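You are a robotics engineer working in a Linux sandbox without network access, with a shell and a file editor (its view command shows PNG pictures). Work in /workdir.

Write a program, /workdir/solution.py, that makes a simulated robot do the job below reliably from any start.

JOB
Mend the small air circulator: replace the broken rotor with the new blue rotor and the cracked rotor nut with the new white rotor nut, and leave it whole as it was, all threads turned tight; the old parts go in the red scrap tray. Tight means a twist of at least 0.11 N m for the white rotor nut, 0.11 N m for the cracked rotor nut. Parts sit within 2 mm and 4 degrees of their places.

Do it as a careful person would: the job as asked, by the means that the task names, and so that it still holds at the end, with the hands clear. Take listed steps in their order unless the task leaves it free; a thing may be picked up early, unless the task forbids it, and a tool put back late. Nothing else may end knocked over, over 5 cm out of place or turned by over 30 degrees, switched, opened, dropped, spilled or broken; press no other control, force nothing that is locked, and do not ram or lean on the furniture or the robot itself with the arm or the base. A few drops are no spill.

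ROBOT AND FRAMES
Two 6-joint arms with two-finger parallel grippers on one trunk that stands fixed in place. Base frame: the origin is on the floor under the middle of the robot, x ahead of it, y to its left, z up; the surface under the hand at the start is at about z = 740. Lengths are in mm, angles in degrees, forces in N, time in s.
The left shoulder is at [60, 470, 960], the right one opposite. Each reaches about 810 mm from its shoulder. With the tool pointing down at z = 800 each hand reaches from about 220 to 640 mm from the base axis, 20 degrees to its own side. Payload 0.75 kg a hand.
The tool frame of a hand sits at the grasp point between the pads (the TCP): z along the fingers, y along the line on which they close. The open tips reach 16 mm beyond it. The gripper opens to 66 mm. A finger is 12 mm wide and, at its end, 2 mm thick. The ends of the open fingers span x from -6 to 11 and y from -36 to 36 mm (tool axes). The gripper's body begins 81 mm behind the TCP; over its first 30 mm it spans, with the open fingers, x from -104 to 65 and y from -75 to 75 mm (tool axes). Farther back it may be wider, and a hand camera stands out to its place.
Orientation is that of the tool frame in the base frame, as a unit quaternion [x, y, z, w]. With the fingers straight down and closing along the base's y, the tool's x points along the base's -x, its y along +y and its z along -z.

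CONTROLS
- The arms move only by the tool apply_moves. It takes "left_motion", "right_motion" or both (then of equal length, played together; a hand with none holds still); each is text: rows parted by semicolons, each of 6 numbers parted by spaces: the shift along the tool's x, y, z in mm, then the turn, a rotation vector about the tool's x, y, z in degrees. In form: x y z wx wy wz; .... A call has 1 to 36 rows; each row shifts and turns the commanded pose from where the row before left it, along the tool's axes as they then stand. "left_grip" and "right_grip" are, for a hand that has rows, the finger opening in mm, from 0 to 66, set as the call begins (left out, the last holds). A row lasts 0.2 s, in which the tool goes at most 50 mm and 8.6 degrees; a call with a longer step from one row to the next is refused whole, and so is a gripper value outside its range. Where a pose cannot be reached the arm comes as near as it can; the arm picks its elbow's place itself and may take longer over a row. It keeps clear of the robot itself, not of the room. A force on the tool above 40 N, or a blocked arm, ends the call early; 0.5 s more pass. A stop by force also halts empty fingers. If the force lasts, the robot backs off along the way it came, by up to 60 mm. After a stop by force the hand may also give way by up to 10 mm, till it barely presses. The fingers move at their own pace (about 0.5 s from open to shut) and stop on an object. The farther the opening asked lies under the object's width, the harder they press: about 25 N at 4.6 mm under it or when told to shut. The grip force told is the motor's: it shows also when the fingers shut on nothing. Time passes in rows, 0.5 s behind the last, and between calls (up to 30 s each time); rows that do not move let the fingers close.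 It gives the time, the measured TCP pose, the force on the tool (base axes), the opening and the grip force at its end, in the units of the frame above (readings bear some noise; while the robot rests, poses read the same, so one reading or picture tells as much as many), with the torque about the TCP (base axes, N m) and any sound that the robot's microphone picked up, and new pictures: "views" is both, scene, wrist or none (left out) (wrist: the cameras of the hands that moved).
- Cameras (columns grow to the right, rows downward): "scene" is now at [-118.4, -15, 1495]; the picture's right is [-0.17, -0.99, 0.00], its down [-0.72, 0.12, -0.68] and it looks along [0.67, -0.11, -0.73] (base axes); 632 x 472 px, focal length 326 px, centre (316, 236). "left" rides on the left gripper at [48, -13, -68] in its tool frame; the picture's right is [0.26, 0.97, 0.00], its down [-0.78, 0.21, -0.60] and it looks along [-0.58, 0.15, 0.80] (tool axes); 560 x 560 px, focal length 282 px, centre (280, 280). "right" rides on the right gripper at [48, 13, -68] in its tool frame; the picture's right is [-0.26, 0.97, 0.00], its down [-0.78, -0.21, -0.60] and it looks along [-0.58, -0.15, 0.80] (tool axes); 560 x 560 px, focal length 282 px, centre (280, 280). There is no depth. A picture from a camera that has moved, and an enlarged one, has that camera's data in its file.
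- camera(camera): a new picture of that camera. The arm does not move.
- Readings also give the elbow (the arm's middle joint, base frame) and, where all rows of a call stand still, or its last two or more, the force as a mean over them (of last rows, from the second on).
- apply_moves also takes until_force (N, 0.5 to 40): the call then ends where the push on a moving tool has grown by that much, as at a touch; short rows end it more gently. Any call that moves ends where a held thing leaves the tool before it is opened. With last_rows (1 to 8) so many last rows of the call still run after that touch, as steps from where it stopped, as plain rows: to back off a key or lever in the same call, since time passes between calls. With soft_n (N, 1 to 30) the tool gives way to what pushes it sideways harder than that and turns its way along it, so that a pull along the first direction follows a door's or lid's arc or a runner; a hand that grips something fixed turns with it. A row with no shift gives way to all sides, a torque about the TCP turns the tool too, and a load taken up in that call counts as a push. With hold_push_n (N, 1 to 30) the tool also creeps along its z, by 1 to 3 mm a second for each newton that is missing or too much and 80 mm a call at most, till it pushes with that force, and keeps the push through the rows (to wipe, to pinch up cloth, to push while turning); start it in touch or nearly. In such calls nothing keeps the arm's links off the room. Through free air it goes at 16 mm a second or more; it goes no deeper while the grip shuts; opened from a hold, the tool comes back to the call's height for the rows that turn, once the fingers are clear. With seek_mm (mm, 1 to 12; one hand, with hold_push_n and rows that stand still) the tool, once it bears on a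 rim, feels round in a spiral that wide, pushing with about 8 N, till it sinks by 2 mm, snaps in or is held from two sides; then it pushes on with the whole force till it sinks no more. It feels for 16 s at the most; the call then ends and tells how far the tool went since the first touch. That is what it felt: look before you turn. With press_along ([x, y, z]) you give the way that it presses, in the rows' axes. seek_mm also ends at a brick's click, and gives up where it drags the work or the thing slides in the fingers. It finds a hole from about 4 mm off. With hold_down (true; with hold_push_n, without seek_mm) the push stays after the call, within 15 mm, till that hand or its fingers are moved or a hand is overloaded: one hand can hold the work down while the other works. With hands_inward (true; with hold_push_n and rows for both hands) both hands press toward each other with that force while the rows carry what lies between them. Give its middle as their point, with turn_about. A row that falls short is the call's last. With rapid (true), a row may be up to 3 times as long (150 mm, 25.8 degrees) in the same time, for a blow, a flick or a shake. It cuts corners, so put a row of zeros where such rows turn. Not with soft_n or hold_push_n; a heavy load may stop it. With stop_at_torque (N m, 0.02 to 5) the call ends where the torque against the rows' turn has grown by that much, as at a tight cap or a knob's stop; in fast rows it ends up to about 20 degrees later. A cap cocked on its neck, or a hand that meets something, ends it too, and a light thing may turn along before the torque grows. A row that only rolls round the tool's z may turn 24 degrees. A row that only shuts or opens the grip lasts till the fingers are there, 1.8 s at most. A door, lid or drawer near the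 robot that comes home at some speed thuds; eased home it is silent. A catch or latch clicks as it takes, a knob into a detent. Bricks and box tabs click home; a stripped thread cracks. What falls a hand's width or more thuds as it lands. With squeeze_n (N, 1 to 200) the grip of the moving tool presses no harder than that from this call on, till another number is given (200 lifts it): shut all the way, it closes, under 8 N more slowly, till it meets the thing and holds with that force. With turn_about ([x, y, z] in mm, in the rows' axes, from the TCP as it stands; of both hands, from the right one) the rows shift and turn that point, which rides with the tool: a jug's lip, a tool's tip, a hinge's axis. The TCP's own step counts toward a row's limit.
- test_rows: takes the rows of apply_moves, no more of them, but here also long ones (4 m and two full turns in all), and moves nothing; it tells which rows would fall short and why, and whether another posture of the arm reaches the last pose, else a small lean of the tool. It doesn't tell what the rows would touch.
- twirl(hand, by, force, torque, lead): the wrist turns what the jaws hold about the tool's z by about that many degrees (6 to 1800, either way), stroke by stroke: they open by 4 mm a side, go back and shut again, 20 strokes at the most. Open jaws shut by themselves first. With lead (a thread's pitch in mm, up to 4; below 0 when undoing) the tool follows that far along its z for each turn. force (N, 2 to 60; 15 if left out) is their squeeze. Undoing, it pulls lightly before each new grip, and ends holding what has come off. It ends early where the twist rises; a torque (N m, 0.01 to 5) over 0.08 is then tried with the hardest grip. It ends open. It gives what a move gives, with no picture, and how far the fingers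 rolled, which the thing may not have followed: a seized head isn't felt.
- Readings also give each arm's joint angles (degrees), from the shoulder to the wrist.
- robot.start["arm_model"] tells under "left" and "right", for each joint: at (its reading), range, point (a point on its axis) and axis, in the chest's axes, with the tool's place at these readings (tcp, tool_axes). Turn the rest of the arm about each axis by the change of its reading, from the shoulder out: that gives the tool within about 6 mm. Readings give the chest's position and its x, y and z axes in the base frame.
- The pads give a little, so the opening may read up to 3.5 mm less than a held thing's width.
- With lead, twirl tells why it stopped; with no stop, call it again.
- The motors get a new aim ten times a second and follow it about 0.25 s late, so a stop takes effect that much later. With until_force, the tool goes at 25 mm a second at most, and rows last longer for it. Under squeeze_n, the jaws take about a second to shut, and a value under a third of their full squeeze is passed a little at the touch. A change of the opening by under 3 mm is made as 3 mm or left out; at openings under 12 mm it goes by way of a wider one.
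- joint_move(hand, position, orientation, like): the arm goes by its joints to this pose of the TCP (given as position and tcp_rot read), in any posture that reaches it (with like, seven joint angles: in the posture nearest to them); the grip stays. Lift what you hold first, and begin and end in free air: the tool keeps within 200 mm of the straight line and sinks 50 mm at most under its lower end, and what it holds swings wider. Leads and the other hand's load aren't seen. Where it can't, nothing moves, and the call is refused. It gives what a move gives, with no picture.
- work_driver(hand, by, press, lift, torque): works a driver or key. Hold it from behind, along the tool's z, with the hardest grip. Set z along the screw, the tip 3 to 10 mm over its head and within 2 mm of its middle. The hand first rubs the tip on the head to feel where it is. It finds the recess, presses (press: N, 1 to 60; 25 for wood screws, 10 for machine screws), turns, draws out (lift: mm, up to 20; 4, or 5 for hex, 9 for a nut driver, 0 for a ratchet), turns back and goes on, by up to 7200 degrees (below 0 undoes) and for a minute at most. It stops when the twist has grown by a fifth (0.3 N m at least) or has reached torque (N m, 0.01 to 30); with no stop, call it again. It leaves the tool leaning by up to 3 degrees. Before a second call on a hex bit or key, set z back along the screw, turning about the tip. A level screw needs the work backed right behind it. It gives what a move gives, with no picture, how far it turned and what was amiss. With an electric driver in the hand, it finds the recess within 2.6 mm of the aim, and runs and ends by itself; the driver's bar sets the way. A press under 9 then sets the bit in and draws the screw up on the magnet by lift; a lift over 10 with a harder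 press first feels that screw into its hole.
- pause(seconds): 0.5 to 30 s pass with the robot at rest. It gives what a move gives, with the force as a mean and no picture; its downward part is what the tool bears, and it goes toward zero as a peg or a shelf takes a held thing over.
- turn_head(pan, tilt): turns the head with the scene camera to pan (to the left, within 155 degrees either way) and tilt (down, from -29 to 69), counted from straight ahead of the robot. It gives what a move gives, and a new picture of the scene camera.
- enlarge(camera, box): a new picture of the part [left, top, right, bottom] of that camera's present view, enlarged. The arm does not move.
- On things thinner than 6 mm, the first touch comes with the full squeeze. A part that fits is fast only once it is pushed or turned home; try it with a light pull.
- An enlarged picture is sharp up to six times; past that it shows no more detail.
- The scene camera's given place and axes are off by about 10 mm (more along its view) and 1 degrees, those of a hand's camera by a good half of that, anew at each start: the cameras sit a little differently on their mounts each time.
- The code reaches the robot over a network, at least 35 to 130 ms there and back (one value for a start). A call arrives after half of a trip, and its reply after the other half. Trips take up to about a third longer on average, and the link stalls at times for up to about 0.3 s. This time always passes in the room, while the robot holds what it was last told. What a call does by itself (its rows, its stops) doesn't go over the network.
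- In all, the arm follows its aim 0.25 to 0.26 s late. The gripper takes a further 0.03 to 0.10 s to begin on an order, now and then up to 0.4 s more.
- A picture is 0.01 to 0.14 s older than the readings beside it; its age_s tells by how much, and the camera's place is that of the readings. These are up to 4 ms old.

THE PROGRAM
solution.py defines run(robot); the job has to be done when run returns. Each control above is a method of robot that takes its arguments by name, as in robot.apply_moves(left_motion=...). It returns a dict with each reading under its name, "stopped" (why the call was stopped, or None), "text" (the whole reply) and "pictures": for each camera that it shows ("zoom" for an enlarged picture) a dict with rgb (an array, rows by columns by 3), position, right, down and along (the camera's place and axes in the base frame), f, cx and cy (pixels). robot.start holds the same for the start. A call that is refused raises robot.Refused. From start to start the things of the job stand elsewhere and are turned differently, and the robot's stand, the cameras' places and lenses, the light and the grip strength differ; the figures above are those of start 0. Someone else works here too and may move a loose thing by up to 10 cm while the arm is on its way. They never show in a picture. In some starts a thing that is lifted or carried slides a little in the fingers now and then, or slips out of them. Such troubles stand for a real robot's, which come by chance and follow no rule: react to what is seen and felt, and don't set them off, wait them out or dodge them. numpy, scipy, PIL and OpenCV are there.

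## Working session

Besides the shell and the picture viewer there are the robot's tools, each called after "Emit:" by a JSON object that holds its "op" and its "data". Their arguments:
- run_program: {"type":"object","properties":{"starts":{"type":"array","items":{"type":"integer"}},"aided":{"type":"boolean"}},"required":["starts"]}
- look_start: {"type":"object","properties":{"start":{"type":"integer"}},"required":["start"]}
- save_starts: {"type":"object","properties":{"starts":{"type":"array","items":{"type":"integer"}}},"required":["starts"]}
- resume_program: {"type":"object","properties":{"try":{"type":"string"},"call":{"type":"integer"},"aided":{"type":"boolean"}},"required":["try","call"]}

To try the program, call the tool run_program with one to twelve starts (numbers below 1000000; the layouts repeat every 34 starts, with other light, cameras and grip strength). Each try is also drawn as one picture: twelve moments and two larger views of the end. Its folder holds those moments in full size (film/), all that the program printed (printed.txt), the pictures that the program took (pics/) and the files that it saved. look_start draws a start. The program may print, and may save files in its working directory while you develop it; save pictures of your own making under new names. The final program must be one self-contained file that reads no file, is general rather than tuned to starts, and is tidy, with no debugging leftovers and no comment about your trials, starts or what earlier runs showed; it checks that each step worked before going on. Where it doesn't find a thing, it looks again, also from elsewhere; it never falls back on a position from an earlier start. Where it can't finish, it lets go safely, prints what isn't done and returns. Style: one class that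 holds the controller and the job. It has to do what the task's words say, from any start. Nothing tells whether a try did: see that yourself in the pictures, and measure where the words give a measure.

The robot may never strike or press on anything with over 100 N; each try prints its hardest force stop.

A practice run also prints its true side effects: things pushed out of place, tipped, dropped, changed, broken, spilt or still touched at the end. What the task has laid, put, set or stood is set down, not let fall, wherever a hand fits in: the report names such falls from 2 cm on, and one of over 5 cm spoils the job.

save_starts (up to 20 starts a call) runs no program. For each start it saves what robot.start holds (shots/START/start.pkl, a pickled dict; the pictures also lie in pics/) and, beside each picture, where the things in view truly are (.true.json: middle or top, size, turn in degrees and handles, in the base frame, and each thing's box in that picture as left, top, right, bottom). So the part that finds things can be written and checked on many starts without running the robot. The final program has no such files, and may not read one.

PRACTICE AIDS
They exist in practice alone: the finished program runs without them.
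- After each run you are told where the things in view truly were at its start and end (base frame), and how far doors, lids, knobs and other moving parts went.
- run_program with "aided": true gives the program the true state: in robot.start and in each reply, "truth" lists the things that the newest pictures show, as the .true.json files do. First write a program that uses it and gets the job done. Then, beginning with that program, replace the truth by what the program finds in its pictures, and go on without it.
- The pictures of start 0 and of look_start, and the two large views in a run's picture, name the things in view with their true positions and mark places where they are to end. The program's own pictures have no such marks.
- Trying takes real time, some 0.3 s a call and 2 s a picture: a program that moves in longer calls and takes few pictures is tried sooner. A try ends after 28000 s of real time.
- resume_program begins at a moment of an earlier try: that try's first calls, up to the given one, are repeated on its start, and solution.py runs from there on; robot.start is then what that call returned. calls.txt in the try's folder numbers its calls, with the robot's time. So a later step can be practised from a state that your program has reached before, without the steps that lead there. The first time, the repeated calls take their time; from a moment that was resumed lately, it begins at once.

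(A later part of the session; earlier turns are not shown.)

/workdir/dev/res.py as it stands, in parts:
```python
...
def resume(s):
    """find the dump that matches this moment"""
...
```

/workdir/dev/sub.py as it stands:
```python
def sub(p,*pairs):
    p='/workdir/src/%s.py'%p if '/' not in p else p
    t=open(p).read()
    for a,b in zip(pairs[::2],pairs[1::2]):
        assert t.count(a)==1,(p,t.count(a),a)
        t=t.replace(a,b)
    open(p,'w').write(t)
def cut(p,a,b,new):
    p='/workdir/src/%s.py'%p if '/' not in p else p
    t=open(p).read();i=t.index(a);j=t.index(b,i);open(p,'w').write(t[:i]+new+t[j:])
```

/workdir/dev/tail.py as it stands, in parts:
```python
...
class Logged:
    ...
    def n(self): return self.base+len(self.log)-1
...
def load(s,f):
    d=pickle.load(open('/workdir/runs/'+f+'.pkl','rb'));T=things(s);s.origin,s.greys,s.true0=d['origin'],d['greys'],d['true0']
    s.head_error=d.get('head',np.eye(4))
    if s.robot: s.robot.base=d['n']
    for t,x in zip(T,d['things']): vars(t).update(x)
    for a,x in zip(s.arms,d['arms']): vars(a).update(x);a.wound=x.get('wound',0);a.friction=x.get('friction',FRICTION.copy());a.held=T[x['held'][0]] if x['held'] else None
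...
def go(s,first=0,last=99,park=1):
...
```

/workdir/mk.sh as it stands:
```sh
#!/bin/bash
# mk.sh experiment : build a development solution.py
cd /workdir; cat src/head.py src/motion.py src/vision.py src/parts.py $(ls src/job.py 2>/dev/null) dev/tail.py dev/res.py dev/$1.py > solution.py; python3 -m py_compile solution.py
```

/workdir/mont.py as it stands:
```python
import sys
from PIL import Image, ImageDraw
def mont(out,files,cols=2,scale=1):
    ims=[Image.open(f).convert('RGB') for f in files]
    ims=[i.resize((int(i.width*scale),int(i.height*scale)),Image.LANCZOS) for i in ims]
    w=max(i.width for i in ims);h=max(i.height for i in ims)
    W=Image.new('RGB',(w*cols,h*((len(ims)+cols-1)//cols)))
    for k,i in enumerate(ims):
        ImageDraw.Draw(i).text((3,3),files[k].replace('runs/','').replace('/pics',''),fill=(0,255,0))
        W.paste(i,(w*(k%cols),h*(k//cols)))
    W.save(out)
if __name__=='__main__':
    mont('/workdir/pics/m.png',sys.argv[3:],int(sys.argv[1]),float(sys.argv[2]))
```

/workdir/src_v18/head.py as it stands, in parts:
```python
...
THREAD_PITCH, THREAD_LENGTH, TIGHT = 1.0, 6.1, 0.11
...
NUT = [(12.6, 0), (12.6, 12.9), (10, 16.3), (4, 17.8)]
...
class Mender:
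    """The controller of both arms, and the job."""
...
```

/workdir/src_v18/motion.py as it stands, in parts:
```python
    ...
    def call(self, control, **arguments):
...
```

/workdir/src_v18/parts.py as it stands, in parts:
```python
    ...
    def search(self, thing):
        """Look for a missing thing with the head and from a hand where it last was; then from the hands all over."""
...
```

Emit:
{"op": "run_program", "data": {"starts": [436,437,438,439,440,441,442,443,444,445,446,449]}}

```text
start 436: the program ran to its end; ended at 1074 s after 687 calls; force stops 0; side effects: none; picture: runs/112_start436/film.png
truly, at the start (base frame, mm): blue rotor middle [520.0, 89.0, 763.0], turned -90.0 degrees; front guard middle [470.0, -85.0, 864.0], turned -90.0 degrees; white rotor nut middle [483.0, -222.0, 758.0], turned -46.0 degrees; guard pin middle [470.0, 7.0, 854.0], turned -90.0 degrees; guard pin middle [470.0, -177.0, 854.0], turned -90.0 degrees; broken rotor middle [463.0, -88.0, 835.0], turned -90.0 degrees; red scrap tray top [450.0, 269.0, 753.0], turned -90.0 degrees; red scrap tray middle [450.0, 269.0, 760.0], turned -90.0 degrees; fan parts board middle [450.0, -20.0, 750.0], turned -90.0 degrees; small fan body middle [470.0, -85.0, 804.0], turned -90.0 degrees
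truly, at the end (base frame, mm): blue rotor middle [466.0, -85.0, 835.0], turned 122.0 degrees; front guard middle [469.0, -88.0, 864.0], turned -91.0 degrees; white rotor nut middle [468.0, -87.0, 858.0], turned -78.0 degrees; guard pin middle [471.0, 5.0, 854.0], turned -81.0 degrees; guard pin middle [466.0, -179.0, 854.0], turned -77.0 degrees; broken rotor middle [473.0, 264.0, 767.0], turned -108.0 degrees; cracked rotor nut middle [375.0, 265.0, 762.0], turned 37.0 degrees; red scrap tray top [450.0, 269.0, 753.0], turned -90.0 degrees; red scrap tray middle [450.0, 269.0, 760.0], turned -90.0 degrees
The air circulator is mended.

start 437: the program ran to its end; ended at 1060 s after 671 calls; force stops 0; side effects: none; picture: runs/112_start437/film.png
truly, at the start (base frame, mm): blue rotor middle [470.0, 89.0, 763.0], turned -90.0 degrees; front guard middle [420.0, -85.0, 864.0], turned -90.0 degrees; white rotor nut middle [388.0, -264.0, 758.0], turned 84.0 degrees; guard pin middle [420.0, -177.0, 854.0], turned -90.0 degrees; broken rotor middle [413.0, -88.0, 835.0], turned -90.0 degrees; cracked rotor nut middle [420.0, -85.0, 858.0], turned -90.0 degrees; red scrap tray top [400.0, 269.0, 753.0], turned -90.0 degrees; small fan body middle [420.0, -85.0, 804.0], turned -90.0 degrees; fan parts board middle [400.0, -20.0, 750.0], turned -90.0 degrees; red scrap tray middle [400.0, 269.0, 760.0], turned -90.0 degrees; small air circulator leaflet middle [702.0, -23.0, 873.0], turned -86.0 degrees
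truly, at the end (base frame, mm): blue rotor middle [416.0, -89.0, 835.0], turned -123.0 degrees; front guard middle [418.0, -86.0, 864.0], turned -92.0 degrees; white rotor nut middle [418.0, -87.0, 858.0], turned 97.0 degrees; guard pin middle [422.0, 5.0, 854.0], turned -103.0 degrees; guard pin middle [414.0, -178.0, 854.0], turned -104.0 degrees; broken rotor middle [420.0, 261.0, 767.0], turned -93.0 degrees; cracked rotor nut middle [324.0, 264.0, 762.0], turned 39.0 degrees; red scrap tray top [400.0, 269.0, 753.0], turned -90.0 degrees; red scrap tray middle [400.0, 269.0, 760.0], turned -90.0 degrees; small fan body middle [418.0, -87.0, 804.0], turned -92.0 degrees
While fitting the blue rotor: the blue rotor isn't where it was seen.
The air circulator is mended.

start 438: the program ran to its end; ended at 1223 s after 726 calls; force stops 0; side effects: sf guard is still touched; picture: runs/112_start438/film.png
truly, at the start (base frame, mm): blue rotor middle [568.0, -2.0, 763.0], turned -4.0 degrees; front guard middle [570.0, -185.0, 864.0], turned -90.0 degrees; white rotor nut middle [586.0, -320.0, 758.0], turned 122.0 degrees; guard pin middle [570.0, -93.0, 854.0], turned -90.0 degrees; broken rotor middle [563.0, -188.0, 835.0], turned -90.0 degrees; cracked rotor nut middle [570.0, -185.0, 858.0], turned -90.0 degrees; red scrap tray top [550.0, 169.0, 753.0], turned -90.0 degrees; small fan body middle [570.0, -185.0, 804.0], turned -90.0 degrees; fan parts board middle [550.0, -120.0, 750.0], turned -90.0 degrees; red scrap tray middle [550.0, 169.0, 760.0], turned -90.0 degrees
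truly, at the end (base frame, mm): blue rotor middle [568.0, -193.0, 835.0], turned -55.0 degrees; front guard middle [308.0, -480.0, 960.0], turned -82.0 degrees; white rotor nut middle [566.0, -190.0, 858.0], turned 72.0 degrees; guard pin middle [295.0, -388.0, 951.0], turned -131.0 degrees; broken rotor middle [574.0, 159.0, 767.0], turned -44.0 degrees; cracked rotor nut middle [476.0, 164.0, 762.0], turned 0.0 degrees; red scrap tray top [550.0, 169.0, 753.0], turned -90.0 degrees; small fan body middle [566.0, -190.0, 804.0], turned -94.0 degrees; red scrap tray middle [550.0, 169.0, 760.0], turned -90.0 degrees
While fitting the guard: the guard slipped out of the fingers.
While fitting the guard: the guard slipped out of the fingers.
While fitting the guard: the right hand finds no way to hold the guard.
While fitting the guard: the right hand finds no way to hold the guard.
While fitting the guard: the right hand finds no way to hold the guard.
While fitting the guard: the right hand finds no way to hold the guard.
While fitting the guard: the right hand finds no way to hold the guard.
While fitting the guard: the right hand finds no way to hold the guard.
Not done: fitting the guard; pressing the guard pins home; checking the work.

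start 439: the program ran to its end; ended at 1110 s after 718 calls; force stops 0; side effects: none; picture: runs/112_start439/film.png
truly, at the start (base frame, mm): blue rotor middle [485.0, 50.0, 763.0], turned 99.0 degrees; front guard middle [520.0, -135.0, 864.0], turned -90.0 degrees; white rotor nut middle [366.0, -328.0, 758.0], turned -154.0 degrees; guard pin middle [520.0, -43.0, 854.0], turned -90.0 degrees; guard pin middle [520.0, -227.0, 854.0], turned -90.0 degrees; broken rotor middle [513.0, -138.0, 835.0], turned -90.0 degrees; red scrap tray top [500.0, 219.0, 753.0], turned -90.0 degrees; small fan body middle [520.0, -135.0, 804.0], turned -90.0 degrees; red scrap tray middle [500.0, 219.0, 760.0], turned -90.0 degrees; fan parts board middle [500.0, -70.0, 750.0], turned -90.0 degrees
truly, at the end (base frame, mm): blue rotor middle [521.0, -132.0, 835.0], turned 65.0 degrees; front guard middle [520.0, -135.0, 864.0], turned -90.0 degrees; white rotor nut middle [520.0, -135.0, 858.0], turned -139.0 degrees; guard pin middle [521.0, -43.0, 854.0], turned -106.0 degrees; guard pin middle [519.0, -227.0, 854.0], turned -101.0 degrees; broken rotor middle [525.0, 208.0, 767.0], turned -41.0 degrees; cracked rotor nut middle [422.0, 217.0, 762.0], turned 11.0 degrees; red scrap tray top [500.0, 219.0, 753.0], turned -90.0 degrees; red scrap tray middle [500.0, 219.0, 760.0], turned -90.0 degrees; small fan body middle [520.0, -135.0, 804.0], turned -90.0 degrees
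The air circulator is mended.

start 440: the program ran to its end; ended at 1050 s after 673 calls; force stops 0; side effects: none; picture: runs/112_start440/film.png
truly, at the start (base frame, mm): blue rotor middle [520.0, 39.0, 763.0], turned -90.0 degrees; front guard middle [470.0, -135.0, 864.0], turned -90.0 degrees; white rotor nut middle [292.0, -256.0, 758.0], turned 9.0 degrees; guard pin middle [470.0, -43.0, 854.0], turned -90.0 degrees; guard pin middle [470.0, -227.0, 854.0], turned -90.0 degrees; broken rotor middle [463.0, -138.0, 835.0], turned -90.0 degrees; cracked rotor nut middle [470.0, -135.0, 858.0], turned -90.0 degrees; red scrap tray top [450.0, 219.0, 753.0], turned -90.0 degrees; small fan body middle [470.0, -135.0, 804.0], turned -90.0 degrees; fan parts board middle [450.0, -70.0, 750.0], turned -90.0 degrees; red scrap tray middle [450.0, 219.0, 760.0], turned -90.0 degrees
truly, at the end (base frame, mm): blue rotor middle [468.0, -137.0, 835.0], turned -133.0 degrees; front guard middle [470.0, -134.0, 864.0], turned -91.0 degrees; guard pin middle [471.0, -43.0, 854.0], turned -103.0 degrees; guard pin middle [469.0, -227.0, 854.0], turned -102.0 degrees; broken rotor middle [473.0, 208.0, 767.0], turned -33.0 degrees; cracked rotor nut middle [374.0, 217.0, 762.0], turned 17.0 degrees; red scrap tray top [450.0, 219.0, 753.0], turned -90.0 degrees; red scrap tray middle [450.0, 219.0, 760.0], turned -90.0 degrees; small fan body middle [470.0, -135.0, 804.0], turned -91.0 degrees
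The air circulator is mended.

start 441: the program ran to its end; ended at 915 s after 476 calls; force stops 0; side effects: none; picture: runs/112_start441/film.png
truly, at the start (base frame, mm): blue rotor middle [520.0, 139.0, 763.0], turned -90.0 degrees; front guard middle [470.0, -35.0, 864.0], turned -90.0 degrees; white rotor nut middle [321.0, -5.0, 758.0], turned 66.0 degrees; guard pin middle [470.0, 57.0, 854.0], turned -90.0 degrees; guard pin middle [470.0, -127.0, 854.0], turned -90.0 degrees; broken rotor middle [463.0, -38.0, 835.0], turned -90.0 degrees; cracked rotor nut middle [470.0, -35.0, 858.0], turned -90.0 degrees; red scrap tray top [450.0, 319.0, 753.0], turned -90.0 degrees; small fan body middle [470.0, -35.0, 804.0], turned -90.0 degrees; fan parts board middle [450.0, 30.0, 750.0], turned -90.0 degrees; red scrap tray middle [450.0, 319.0, 760.0], turned -90.0 degrees
truly, at the end (base frame, mm): blue rotor middle [520.0, 138.0, 763.0], turned -90.0 degrees; front guard middle [448.0, -456.0, 761.0], turned -91.0 degrees; white rotor nut middle [321.0, -5.0, 758.0], turned 66.0 degrees; guard pin middle [449.0, -363.0, 752.0], turned -88.0 degrees; guard pin middle [449.0, -548.0, 752.0], turned -103.0 degrees; broken rotor middle [461.0, -39.0, 835.0], turned -88.0 degrees; cracked rotor nut middle [467.0, 18.0, 816.0], turned 152.0 degrees; red scrap tray top [450.0, 319.0, 753.0], turned -90.0 degrees; red scrap tray middle [450.0, 319.0, 760.0], turned -90.0 degrees
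While putting the cracked rotor nut in the tray: the fingers didn't close on the cracked rotor nut.
While putting the cracked rotor nut in the tray: the cracked rotor nut isn't where it was seen.
While putting the cracked rotor nut in the tray: the cracked rotor nut isn't where it was seen.
While putting the cracked rotor nut in the tray: the fallen cracked rotor nut isn't found.
While putting the cracked rotor nut in the tray: the fallen cracked rotor nut isn't found.
While putting the cracked rotor nut in the tray: the fallen cracked rotor nut isn't found.
While putting the cracked rotor nut in the tray: the fallen cracked rotor nut isn't found.
While putting the cracked rotor nut in the tray: the fallen cracked rotor nut isn't found.
Not done: putting the cracked rotor nut in the tray; putting the broken rotor in the tray; fitting the blue rotor; screwing the white nut on tight; fitting the guard; pressing the guard pins home; checking the work.

start 442: the program ran to its end; ended at 1338 s after 848 calls; force stops 0; side effects: none; picture: runs/112_start442/film.png
truly, at the start (base frame, mm): blue rotor middle [520.0, -61.0, 763.0], turned -90.0 degrees; front guard middle [470.0, -235.0, 864.0], turned -90.0 degrees; white rotor nut middle [326.0, -233.0, 758.0], turned 18.0 degrees; guard pin middle [470.0, -143.0, 854.0], turned -90.0 degrees; guard pin middle [470.0, -327.0, 854.0], turned -90.0 degrees; broken rotor middle [463.0, -238.0, 835.0], turned -90.0 degrees; cracked rotor nut middle [470.0, -235.0, 858.0], turned -90.0 degrees; red scrap tray top [450.0, 119.0, 753.0], turned -90.0 degrees; red scrap tray middle [450.0, 119.0, 760.0], turned -90.0 degrees; small fan body middle [470.0, -235.0, 804.0], turned -90.0 degrees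; fan parts board middle [450.0, -170.0, 750.0], turned -90.0 degrees; small air circulator leaflet middle [754.0, -249.0, 873.0], turned -91.0 degrees
truly, at the end (base frame, mm): blue rotor middle [468.0, -240.0, 835.0], turned -104.0 degrees; front guard middle [469.0, -237.0, 864.0], turned -94.0 degrees; white rotor nut middle [469.0, -237.0, 858.0], turned 16.0 degrees; guard pin middle [474.0, -145.0, 854.0], turned -103.0 degrees; guard pin middle [463.0, -329.0, 854.0], turned -105.0 degrees; broken rotor middle [474.0, 109.0, 767.0], turned -37.0 degrees; cracked rotor nut middle [375.0, 115.0, 762.0], turned 11.0 degrees; red scrap tray top [450.0, 119.0, 753.0], turned -90.0 degrees; small fan body middle [469.0, -237.0, 804.0], turned -94.0 degrees; fan parts board middle [450.0, -170.0, 750.0], turned -90.0 degrees
While screwing the white nut on tight: the white rotor nut isn't seen sitting in its place.
While screwing the white nut on tight: the white rotor nut isn't seen sitting in its place.
While screwing the white nut on tight: the white rotor nut isn't seen sitting in its place.
While screwing the white nut on tight: the white rotor nut isn't seen sitting in its place.
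The air circulator is mended.

start 443: the program ran to its end; ended at 1064 s after 666 calls; force stops 0; side effects: none; picture: runs/112_start443/film.png
truly, at the start (base frame, mm): blue rotor middle [470.0, 89.0, 763.0], turned -90.0 degrees; front guard middle [420.0, -85.0, 864.0], turned -90.0 degrees; white rotor nut middle [379.0, -235.0, 758.0], turned -95.0 degrees; guard pin middle [420.0, -177.0, 854.0], turned -90.0 degrees; broken rotor middle [413.0, -88.0, 835.0], turned -90.0 degrees; cracked rotor nut middle [420.0, -85.0, 858.0], turned -90.0 degrees; red scrap tray top [400.0, 269.0, 753.0], turned -90.0 degrees; red scrap tray middle [400.0, 269.0, 760.0], turned -90.0 degrees; small fan body middle [420.0, -85.0, 804.0], turned -90.0 degrees; fan parts board middle [400.0, -20.0, 750.0], turned -90.0 degrees
truly, at the end (base frame, mm): blue rotor middle [419.0, -89.0, 835.0], turned -104.0 degrees; front guard middle [420.0, -85.0, 864.0], turned -90.0 degrees; white rotor nut middle [420.0, -85.0, 858.0], turned -147.0 degrees; guard pin middle [420.0, 7.0, 854.0], turned -85.0 degrees; guard pin middle [420.0, -177.0, 854.0], turned -89.0 degrees; broken rotor middle [420.0, 261.0, 767.0], turned -92.0 degrees; cracked rotor nut middle [324.0, 265.0, 762.0], turned 42.0 degrees; red scrap tray top [400.0, 269.0, 753.0], turned -90.0 degrees; red scrap tray middle [400.0, 269.0, 760.0], turned -90.0 degrees; small fan body middle [420.0, -85.0, 804.0], turned -90.0 degrees
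The air circulator is mended.

start 444: the program ran to its end; ended at 1067 s after 679 calls; force stops 0; side effects: none; picture: runs/112_start444/film.png
truly, at the start (base frame, mm): blue rotor middle [520.0, -11.0, 763.0], turned -90.0 degrees; front guard middle [470.0, -185.0, 864.0], turned -90.0 degrees; white rotor nut middle [290.0, -371.0, 758.0], turned 149.0 degrees; guard pin middle [470.0, -93.0, 854.0], turned -90.0 degrees; guard pin middle [470.0, -277.0, 854.0], turned -90.0 degrees; broken rotor middle [463.0, -188.0, 835.0], turned -90.0 degrees; cracked rotor nut middle [470.0, -185.0, 858.0], turned -90.0 degrees; red scrap tray top [450.0, 169.0, 753.0], turned -90.0 degrees; small fan body middle [470.0, -185.0, 804.0], turned -90.0 degrees; red scrap tray middle [450.0, 169.0, 760.0], turned -90.0 degrees; fan parts board middle [450.0, -120.0, 750.0], turned -90.0 degrees
truly, at the end (base frame, mm): blue rotor middle [465.0, -189.0, 835.0], turned -135.0 degrees; front guard middle [467.0, -186.0, 864.0], turned -92.0 degrees; white rotor nut middle [467.0, -187.0, 858.0], turned 158.0 degrees; guard pin middle [471.0, -95.0, 854.0], turned -104.0 degrees; guard pin middle [464.0, -279.0, 854.0], turned -117.0 degrees; broken rotor middle [473.0, 159.0, 767.0], turned -37.0 degrees; cracked rotor nut middle [372.0, 165.0, 762.0], turned 12.0 degrees; red scrap tray top [450.0, 169.0, 753.0], turned -90.0 degrees; small fan body middle [467.0, -187.0, 804.0], turned -92.0 degrees; red scrap tray middle [450.0, 169.0, 760.0], turned -90.0 degrees; fan parts board middle [450.0, -120.0, 750.0], turned -90.0 degrees
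The air circulator is mended.

start 445: the program ran to its end; ended at 1027 s after 653 calls; force stops 0; side effects: none; picture: runs/112_start445/film.png
truly, at the start (base frame, mm): blue rotor middle [470.0, -11.0, 763.0], turned -90.0 degrees; front guard middle [420.0, -185.0, 864.0], turned -90.0 degrees; white rotor nut middle [393.0, -373.0, 758.0], turned -152.0 degrees; guard pin middle [420.0, -93.0, 854.0], turned -90.0 degrees; guard pin middle [420.0, -277.0, 854.0], turned -90.0 degrees; broken rotor middle [413.0, -188.0, 835.0], turned -90.0 degrees; cracked rotor nut middle [420.0, -185.0, 858.0], turned -90.0 degrees; red scrap tray top [400.0, 169.0, 753.0], turned -90.0 degrees; red scrap tray middle [400.0, 169.0, 760.0], turned -90.0 degrees; fan parts board middle [400.0, -120.0, 750.0], turned -90.0 degrees; small fan body middle [420.0, -185.0, 804.0], turned -90.0 degrees; small air circulator leaflet middle [711.0, -205.0, 873.0], turned -84.0 degrees
truly, at the end (base frame, mm): blue rotor middle [419.0, -190.0, 835.0], turned -103.0 degrees; front guard middle [419.0, -187.0, 864.0], turned -92.0 degrees; white rotor nut middle [419.0, -187.0, 858.0], turned -117.0 degrees; guard pin middle [423.0, -95.0, 854.0], turned -94.0 degrees; guard pin middle [416.0, -279.0, 854.0], turned -94.0 degrees; broken rotor middle [424.0, 159.0, 767.0], turned -35.0 degrees; cracked rotor nut middle [323.0, 166.0, 762.0], turned 14.0 degrees; red scrap tray top [400.0, 169.0, 753.0], turned -90.0 degrees; small fan body middle [419.0, -187.0, 804.0], turned -92.0 degrees; red scrap tray middle [400.0, 169.0, 760.0], turned -90.0 degrees; fan parts board middle [400.0, -120.0, 750.0], turned -90.0 degrees
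The air circulator is mended.

start 446: the program ran to its end; ended at 1147 s after 724 calls; force stops 0; side effects: none; picture: runs/112_start446/film.png
truly, at the start (base frame, mm): blue rotor middle [570.0, -61.0, 763.0], turned -90.0 degrees; front guard middle [520.0, -235.0, 864.0], turned -90.0 degrees; white rotor nut middle [428.0, -437.0, 758.0], turned -89.0 degrees; guard pin middle [520.0, -143.0, 854.0], turned -90.0 degrees; guard pin middle [520.0, -327.0, 854.0], turned -90.0 degrees; broken rotor middle [513.0, -238.0, 835.0], turned -90.0 degrees; cracked rotor nut middle [520.0, -235.0, 858.0], turned -90.0 degrees; red scrap tray top [500.0, 119.0, 753.0], turned -90.0 degrees; small fan body middle [520.0, -235.0, 804.0], turned -90.0 degrees; fan parts board middle [500.0, -170.0, 750.0], turned -90.0 degrees; red scrap tray middle [500.0, 119.0, 760.0], turned -90.0 degrees
truly, at the end (base frame, mm): blue rotor middle [520.0, -236.0, 835.0], turned -117.0 degrees; front guard middle [521.0, -234.0, 864.0], turned -91.0 degrees; white rotor nut middle [521.0, -234.0, 858.0], turned -41.0 degrees; guard pin middle [523.0, -142.0, 854.0], turned -85.0 degrees; guard pin middle [519.0, -326.0, 854.0], turned -102.0 degrees; broken rotor middle [523.0, 110.0, 767.0], turned -40.0 degrees; cracked rotor nut middle [422.0, 119.0, 762.0], turned -6.0 degrees; red scrap tray top [500.0, 119.0, 753.0], turned -90.0 degrees; small fan body middle [521.0, -234.0, 804.0], turned -91.0 degrees; fan parts board middle [500.0, -170.0, 750.0], turned -90.0 degrees; red scrap tray middle [500.0, 119.0, 760.0], turned -90.0 degrees
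While putting the cracked rotor nut in the tray: the cracked rotor nut isn't where it was seen.
The air circulator is mended.

start 449: the program ran to its end; ended at 1088 s after 693 calls; force stops 0; side effects: none; picture: runs/112_start449/film.png
truly, at the start (base frame, mm): blue rotor middle [520.0, 139.0, 763.0], turned -90.0 degrees; front guard middle [470.0, -35.0, 864.0], turned -90.0 degrees; white rotor nut middle [310.0, -227.0, 758.0], turned 81.0 degrees; guard pin middle [470.0, -127.0, 854.0], turned -90.0 degrees; broken rotor middle [463.0, -38.0, 835.0], turned -90.0 degrees; cracked rotor nut middle [470.0, -35.0, 858.0], turned -90.0 degrees; red scrap tray top [450.0, 319.0, 753.0], turned -90.0 degrees; fan parts board middle [450.0, 30.0, 750.0], turned -90.0 degrees; red scrap tray middle [450.0, 319.0, 760.0], turned -90.0 degrees; small fan body middle [470.0, -35.0, 804.0], turned -90.0 degrees
truly, at the end (base frame, mm): blue rotor middle [460.0, -43.0, 835.0], turned -100.0 degrees; front guard middle [460.0, -39.0, 864.0], turned -88.0 degrees; guard pin middle [457.0, 53.0, 854.0], turned -97.0 degrees; guard pin middle [464.0, -131.0, 854.0], turned -76.0 degrees; broken rotor middle [472.0, 307.0, 767.0], turned -73.0 degrees; cracked rotor nut middle [376.0, 313.0, 762.0], turned -151.0 degrees; red scrap tray top [450.0, 318.0, 753.0], turned -90.0 degrees; red scrap tray middle [450.0, 318.0, 760.0], turned -90.0 degrees
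The air circulator is mended.
```

```bash
cd /workdir && for s in 441 438 442; do echo $s; ls runs/112_start$s/pics | grep png | sed 's/.png//; s/_right/r/; s/_zoom/z/; s/_left/l/; s/_scene/s/' | tr '\n' ' '; echo; done; grep 'camera$\|enlarge$\|head$' runs/112_start441/calls.txt | awk '$1>130 && $1<330{printf "%s%s ", $1, substr($4,1,1)}'
```

```text
441
000l 000r 000s 006s 007z 011r 015r 020r 024z 029z 033z 038z 044z 052z 061l 064l 068l 071z 075z 076z 077z 082z 109z 144r 145z 146z 149r 174r 182r 187r 190r 191z 204r 208r 209z 222r 233r 241r 253r 268r 278r 288r 295r 310r 324z 327r 330r 334r 335z 338z 341r 344r 348r 349z 352z 355r 358r 362z 365z 368z 371z 378z 381z 385z 390r 394r 397r 400r 403r 408l 411l 415l 418l 421z 424z 427z 430z 437z 440z 443z 449r 452r 455r 458r 461r 467l 470l 473l 476l 479z 482z 485z 489z 495z 498z 501z 505z 508r 511z 514r 517z 520r 524z 527r 
438
000l 000r 000s 006s 007z 011r 015r 020r 024z 029z 033z 038z 044z 052z 061l 064l 068l 071z 075z 076z 077z 082z 110z 139r 140z 141z 144r 168r 176r 180r 184r 185z 198r 201r 202z 215r 223r 233r 245r 255r 262r 271r 286r 295r 302r 309z 320z 332z 336z 343z 347r 348r 359r 370l 380z 383l 391z 395l 406l 415r 419r 431r 456r 500r 501r 505z 521z 522r 556r 560r 561z 572r 583r 592r 602r 613r 623r 633r 669r 682r 683z 687r 692r 696r 714z 717r 720z 724r 727r 730r 745z 748r 752z 755r 758r 761r 780z 781z 782z 783z 784z 
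442
000l 000r 000s 006s 007z 010r 015r 020r 024z 029z 033z 038z 044z 052z 061l 064l 068l 071z 075z 076z 077z 082z 105z 129r 130z 131z 134r 155r 164r 168r 172r 173z 186r 190r 191z 204r 214r 223r 233r 241r 249r 261r 273r 280r 288r 293z 304z 317z 320z 328z 332r 333r 343r 354l 376z 379l 387z 390r 394r 405r 436r 437r 441z 454z 455r 492r 496r 497z 509r 517r 526r 534r 543r 553r 561r 597r 608r 609z 613z 616r 619r 623r 624z 638r 651r 652z 655z 658r 661r 665r 666z 678r 689r 702r 703z 706z 709r 712r 717r 718z 732r 740r 751r 752z 755z 759r 762r 766r 767z 778r 788r 800r 801z 805r 809r 813r 829r 831r 850r 853r 864r 865r 866z 867z 871z 887z 904r 905r 908z 
146c 153c 157c 160c 161e 173c 176c 177e 189c 199c 207c 218c 232c 241c 250c 257c 271c 284e 287c 290c 293c 294e 297e 300c 303c 306c 307e 310e 313c 316c 319e 322e 325e 328e 
```

```bash
cd /workdir && P=runs/112_start441/pics; python3 mont.py 4 0.6 $P/222_right.png $P/288_right.png $P/295_right.png $P/310_right.png $P/327_right.png $P/335_zoom.png $P/365_zoom.png $P/371_zoom.png
```

```text
(no output)
```

View /workdir/pics/m.png

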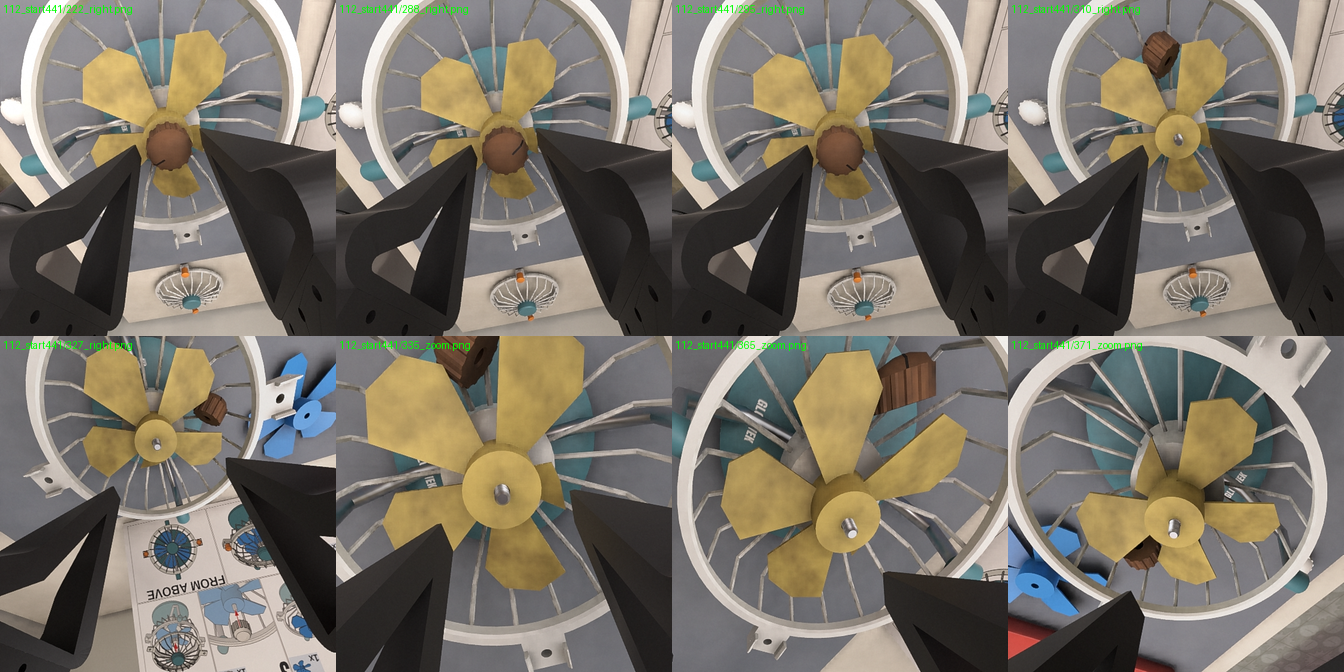

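```bash
cd /workdir && awk '$1>=249 && $1<=274{printf "%s:%s%s ", $1,$2,substr($4,1,1)}' runs/112_start441/calls.txt; echo; grep -n 'STROKE' src/head.py; sed -n '/old_nut/,+3p' src/parts.py | head -12; python3 - <<'E'
import pickle,glob,re
for d in sorted(glob.glob('runs/107_*')+glob.glob('runs/111_*'))[:24]:
    L=pickle.load(open(d+'/log.pkl','rb'))
    txt=open(d+'/out.txt').read()
    seg=txt[txt.index('## 2'):txt.index('## 3')]
    tw=[int(m) for m in re.findall(r'tw (\d+) 2[67]\d',seg)]
    lean=re.findall(r'approach right cracked rotor nut hd \S+ lean (\d+)',seg)[:1]
    out=[]
    for i in range(tw[0],tw[-1]+4):
        r=L[i][2]; T=r.get('truth') or L[i][3]
        if T and L[i][0]=='camera':
            T=T if isinstance(T,list) else sum(T.values(),[])
            for t in T:
                if 'cracked' in t.get('name','') and 'middle' in t: out.append('%.1f'%(t['middle'][2]-858));break
    print(d[-3:],lean,len(tw),' '.join(out),'| z',' '.join('%.1f'%(L[i][2]['right_position'][2]-L[tw[0]][2]['right_position'][2]) for i in tw[-4:]))
E
```

```text
249:405.9a 250:406.0c 251:407.2a 252:408.3a 253:412.3a 254:413.5a 255:414.3a 256:417.9a 257:418.3c 258:419.5a 259:420.7a 260:421.9a 261:423.2a 262:424.5a 263:425.7a 264:426.9a 265:428.1a 266:429.1a 267:433.2a 268:434.4a 269:435.4a 270:439.0a 271:439.1c 272:440.3a 273:441.6a 274:442.8a 
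64:STROKE = 135
        self.old_nut = make("cracked rotor nut", lambda eye: self.nut_outline(self.old_nut, RED, eye), state="fitted",
                            tint=(0.35, -0.32, -0.17), **nut)
        self.new_nut = make("white rotor nut", lambda eye: self.nut_outline(self.new_nut, WHITE, eye), state="missing",
                            tint=(0.02, -0.05, 0.41), **nut)
        self.parts = [*self.pins, self.guard, self.old_nut, self.old_rotor, self.new_nut, self.new_rotor]
        self.follow_fan()

    def fan_outline(self, eye):
        return self.left if part in (self.old_nut, self.old_rotor) else self.right

    def plan_fallen(self, part):
        """The arm, lean and tool pose for a fallen part, if any: fingers level, as nearly along its axis as may be.
400 ['10'] 10  | z 3.9 7.2 7.9 10.6
401 ['0'] 10  | z 3.4 3.4 5.2 6.2
402 ['0'] 10  | z 3.2 3.8 4.7 4.8
403 ['0'] 10  | z 2.2 4.1 6.4 5.8
404 ['7'] 10  | z -0.1 1.1 6.0 6.3
405 ['0'] 10  | z 1.9 2.3 2.5 4.2
406 ['0'] 10  | z 1.2 3.5 4.2 2.7
407 ['8'] 10  | z 5.0 5.9 5.9 7.7
408 ['0'] 10  | z 4.3 5.4 4.4 4.3
409 ['0'] 10  | z 1.4 1.4 3.3 3.4
410 ['0'] 10  | z 5.2 6.5 6.4 6.6
411 ['0'] 10  | z 0.8 1.6 1.5 2.2
424 ['0'] 10  | z 2.3 3.9 4.3 5.4
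425 ['0'] 10  | z 1.3 2.0 3.9 5.0
426 ['0'] 10  | z 1.6 2.9 2.4 3.5
427 ['0'] 10  | z 4.7 3.6 4.2 3.9
428 ['0'] 10  | z 3.0 4.2 5.7 4.7
429 ['0'] 10  | z 4.1 4.6 4.6 4.6
430 ['0'] 10  | z 1.3 1.0 3.8 3.0
431 ['0'] 10  | z 3.7 4.3 4.1 4.5
432 ['0'] 10  | z 3.7 4.4 3.7 5.7
433 ['0'] 10  | z 3.9 4.8 4.3 4.9
434 ['10'] 10  | z 3.8 3.8 5.4 6.9
435 ['0'] 10  | z 3.7 4.1 4.4 5.4
```

```bash
cd /workdir && grep -n 'self.comes_off' src_v*/job.py | sed 's/  */ /g' | cut -c1-140; grep -h '^STROKE\|^THREAD' src_v*/head.py | sort | uniq -c; python3 - <<'E'
import glob,re,collections
C=collections.defaultdict(list)
for d in sorted(glob.glob('runs/*/out.txt')):
    t=open(d).read()
    m=re.search(r'## 2.*?(hold cracked|HOLD cracked|LOSE cracked)',t,re.S)
    if not m: continue
    seg=m[0]
    tw=[int(x) for x in re.findall(r'tw \d+ (2\d\d)',seg)]
    if len(tw)>6: C[d[5:8]].append(len(tw))
print({k:dict(collections.Counter(v)) for k,v in C.items()})
E
grep -n 'nut = dict' -A2 src/parts.py; grep -l "close on the cracked" runs/*/out.txt runs/*/printed.txt | cut -d/ -f2 | uniq | tr '\n' ' '; sed -n '/def settle/,/^$/p;/def relax/,/^$/p' src/motion.py
```

```text
src_v1/job.py:227: if turns > THREAD_LENGTH / THREAD_PITCH + 0.7 and self.comes_off(nut, lean):
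src_v10/job.py:271: if turns > THREAD_LENGTH / THREAD_PITCH + 0.7 and self.comes_off(nut):
src_v11/job.py:279: if turns > THREAD_LENGTH / THREAD_PITCH + 0.7 and self.comes_off(nut):
src_v12/job.py:342: if turns > THREAD_LENGTH / THREAD_PITCH + 0.7 and self.comes_off(nut):
src_v13/job.py:362: if turns > THREAD_LENGTH / THREAD_PITCH + 0.7 and self.comes_off(nut):
src_v14/job.py:381: if turns > THREAD_LENGTH / THREAD_PITCH + 0.7 and self.comes_off(nut):
src_v15/job.py:383: if turns > THREAD_LENGTH / THREAD_PITCH + 0.7 and self.comes_off(nut):
src_v16/job.py:413: if turns > THREAD_LENGTH / THREAD_PITCH + 0.7 and self.comes_off(nut):
src_v17/job.py:424: if turns > THREAD_LENGTH / THREAD_PITCH + 0.7 and self.comes_off(nut):
src_v18/job.py:424: if turns > THREAD_LENGTH / THREAD_PITCH + 0.7 and self.comes_off(nut):
src_v2/job.py:231: if turns > THREAD_LENGTH / THREAD_PITCH + 0.7 and self.comes_off(nut, lean):
src_v3/job.py:246: if turns > THREAD_LENGTH / THREAD_PITCH + 0.7 and self.comes_off(nut):
src_v4/job.py:293: if turns > THREAD_LENGTH / THREAD_PITCH + 0.7 and self.comes_off(nut):
src_v5/job.py:232: if turns > THREAD_LENGTH / THREAD_PITCH + 0.7 and self.comes_off(nut):
src_v6/job.py:228: if turns > THREAD_LENGTH / THREAD_PITCH + 0.7 and self.comes_off(nut):
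src_v7/job.py:257: if turns > THREAD_LENGTH / THREAD_PITCH + 0.7 and self.comes_off(nut):
src_v8/job.py:268: if turns > THREAD_LENGTH / THREAD_PITCH + 0.7 and self.comes_off(nut):
src_v9/job.py:267: if turns > THREAD_LENGTH / THREAD_PITCH + 0.7 and self.comes_off(nut):
     16 STROKE = 135
     18 THREAD_PITCH, THREAD_LENGTH, TIGHT = 1.0, 6.1, 0.11
{'041': {11: 2, 10: 2}, '049': {10: 7}, '055': {10: 8, 11: 1}, '057': {10: 7}, '062': {10: 4}, '074': {10: 7}, '083': {10: 10}, '084': {10: 12}, '089': {10: 10}, '095': {10: 12}, '097': {10: 12}, '101': {10: 12}, '103': {10: 12}, '107': {10: 12}, '111': {10: 12}}
19:        nut = dict(pitch=2.5, seat=100 * UP, grain=3, radius=14, height=18, width=24.2, grip=5, entry=10, bite=1.8,
20-                   pinch=0, room=2.5, core=9, patch=12)
21-        rotor = dict(pitch=4, seat=72 * UP, turns=range(-36, 36, 6), radius=63, height=28, width=30.8, grip=18,
049_start26 049_start30 049_start33 074_start33 084_start208 097_start352 107_start404 112_start441     def settle(self, arm, point, goal, slack, tries):
        """Bring a point on the tool to the goal in free air, learning what moves each joint. Gives the miss."""
        for attempt in range(tries + 1):
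            miss = carry(self.tool(arm), point) - goal
            left = miss * UP * (abs(miss[2]) < 1.7)
            if norm(miss - left) < slack or attempt == tries:
                return miss
            before = arm.q
            asked = self.creep(arm, point, goal + left)
            way, drift = np.sign(asked), (arm.q - before)[2]
            short = way * (before + asked - arm.q)
            short = np.clip(np.where(short > 0.8 * np.abs(asked), np.maximum(short, 0.1), short), -0.5, 0.5)
            change = 0.35 * short * way
            change[2] = -(drift + 0.3 * FRICTION[2] * np.sign(drift)) * (abs(drift) > 0.08)
            self.learn_sag(arm, change)
            arm.friction = np.clip(arm.friction + 0.35 * short * [1, 0, 0, 0, 1, 0], FRICTION / 2, FRICTION + 0.3)

    def relax(self, arm):
        """Stop pressing: command the pose that the arm has."""
        command, arm.wound = self.at_ease(arm), 0
        self.play(arm, self.spaced(arm, [command]))
```

```bash
cd /workdir && grep -n 'def true\|def T\|def tr\|def go\|def ps\|def load\|def dump' -A7 dev/tail.py | cut -c1-200 | head -80; for r in 074_start33 084_start208 097_start352; do echo $r; grep -B4 "close on the cracked" runs/$r/out.txt | sed 's/lag \[[^]]*\]//; s/  */ /g' | cut -c1-130 | head -5; done
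```

```text
24:def dump(s,name='state'):
25-    T=things(s)
26-    d=dict(head=s.head_error,origin=s.origin,greys=s.greys,true0=s.true0,n=s.robot.n(),arms=[{k:v for k,v in vars(a).items() if k!='held'}|{'held':[i for i,t in enumerate(T) if t is a.held]} for a 
27-           things=[{k:v for k,v in vars(t).items() if k in('pose','state','level','proud','refuted','in_hand','lean','latched','seen','shaken','width')} for t in T])
28-    pickle.dump(d,open(name+'.pkl','wb'));print('== dump',name,'call',s.robot.n(),'t',s.now['t'])
29:def load(s,f):
30-    d=pickle.load(open('/workdir/runs/'+f+'.pkl','rb'));T=things(s);s.origin,s.greys,s.true0=d['origin'],d['greys'],d['true0']
31-    s.head_error=d.get('head',np.eye(4))
32-    if s.robot: s.robot.base=d['n']
33-    for t,x in zip(T,d['things']): vars(t).update(x)
34-    for a,x in zip(s.arms,d['arms']): vars(a).update(x);a.wound=x.get('wound',0);a.friction=x.get('friction',FRICTION.copy());a.held=T[x['held'][0]] if x['held'] else None
35-TN={'guard':'front guard',"fan's rim":'small fan body','fan':'small fan body','scrap tray':'red scrap tray'}
36:def truth(s,name,near=None):
37-    L=[(np.r_[t['centre'][:2],t['foot_top_z'][0]]-s.true0,t['yaw'],t['tilt']) for t in s.robot.log[-1][2].get('truth',[]) if t['name']==TN.get(name,name) and 'centre' in t]
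38-    if near is not None: L=sorted(L,key=lambda x:norm(x[0]-near))[:1]
39-    return ' '.join('%s y%d t%d'%(p.round().astype(int).tolist(),y+90,t) for p,y,t in L)
40:def tr(s,*names):
41-    s.call('camera',camera='scene');return ' | '.join(n+' '+truth(s,n) for n in names)
42:def ps(P): return '%s y%.1f t%.1f'%(P[:3,3],turn_of(P),np.degrees(np.arccos(min(1,P[2,2]))))
43-def st(s,a,p=np.zeros(3)):
44-    return '%d pt %s lag %s F %s Mz %.2f gap %.1f'%(s.robot.n(),carry(s.tool(a),p),a.command-s.aim_for(a,a.q),np.array(s.now[a.name+'_wrist_force']),s.now[a.name+'_ft_torque'][2],a.gap)
45-def overlay(s,V,part,P):
46-    ims=[]
47-    for v in V:
48-        im=np.clip(v.image*s.greys[v.camera],0,255)[...,::-1].astype(np.uint8).copy();R=inv(v.pose)@P
49-        for u in s.project(v,carry(R,part.outline(inv(R)[:3,3])[:,:3])):
--
150:def go(s,first=0,last=99,park=1):
151-    for k,(name,step) in list(enumerate(s.steps()))[first:last]:
152-        print('##',k,name);s.stepno=k
153-        def noisy():
154-            try: step()
155-            except Setback as e:
156-                print('  SETBACK',s.robot.n(),[(p.name,p.state,ps(p.pose),truth(s,p.name)) for p in s.parts if 0 and p.state=='missing' or p.name in str(e) and 'slipped' in str(e)]);raise
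157-        if not s.attempt(name,noisy): print('GAVE UP');return 1
074_start33
 214 loc fan's rim h55 s0.77 o1 [ 0.2 -4.3 0.1] y0.8 t0.2 T [0, -4, 0] y-2 t0
 tw 220 270 p4.5 [-0.3 -0.2 9.1] Mz -0.07 j6 -0.65 
 224 loc fan's rim h63 s0.88 o1 [ 0.1 -4.4 -0. ] y0.8 t0.2 T [0, -4, 0] y-2 t0
 SETBACK 231 []
While putting the cracked rotor nut in the tray: the fingers didn't close on the cracked rotor nut.
084_start208
 244 approach left cracked rotor nut hd -58 lean 0 roll 0
 248 loc cracked rotor nut h57 s0.85 o2 [-160.1 231.1 3.1] y56.5 t0.3 T [-159, 230, 0] y78 t0
 shut 252 pt [-160. 232.1 11.2] F [-1.9 3.2 0.4] Mz 0.03 gap 38.0
 SETBACK 252 []
While putting the cracked rotor nut in the tray: the fingers didn't close on the cracked rotor nut.
097_start352
 253 loc cracked rotor nut h58 s0.87 o2 [-160.7 229.4 3.7] y56.7 t0.3 T [-160, 229, 0] y78 t0
 257 lower [-160.9 230. 13.1] to 11.2/1: 13.0/2.0 8.6/1.7 [-161.5 230. ]
 shut 259 pt [-162.4 231.5 7.8] F [-2.4 4.1 0.6] Mz 0.02 gap 38.0
 SETBACK 259 []
While putting the cracked rotor nut in the tray: the fingers didn't close on the cracked rotor nut.
```

```bash
cd /workdir && diff -rq src src_v18; ls runs | tail -2; python3 - <<'E'
exec(open('/workdir/dev/sub.py').read())
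sub('job','THREAD_LENGTH / THREAD_PITCH + 0.7 and','THREAD_LENGTH / THREAD_PITCH + 0.3 and')
E
cat > dev/d7.py <<'E'
def main(s):
    def nut():
        for t in s.robot.log[-1][2].get('truth',[]):
            if t['name']=='cracked rotor nut' and 'centre' in t: return 'z %.1f y %d t %d'%(t['foot_top_z'][0]-849,t['yaw'],t['tilt'])
    def swing_back(n,roll):
        Mender.swing_back(s,n,roll);s.call('camera',camera='right');print('  NUT',nut())
    def comes_off(n):
        r=Mender.comes_off(s,n);print('  OFF',r,s.robot.n());return r
    s.swing_back,s.comes_off=swing_back,comes_off
    go(s,resume(s),3)
VERBOSE=False
E
./mk.sh d7; for r in 107_start400 107_start407 107_start402; do grep 'dump s02' runs/$r/out.txt; done
```

```text
112_start446
112_start449
== dump s02 call 138 t 232.0
== dump s02 call 138 t 232.9
== dump s02 call 154 t 247.9
```

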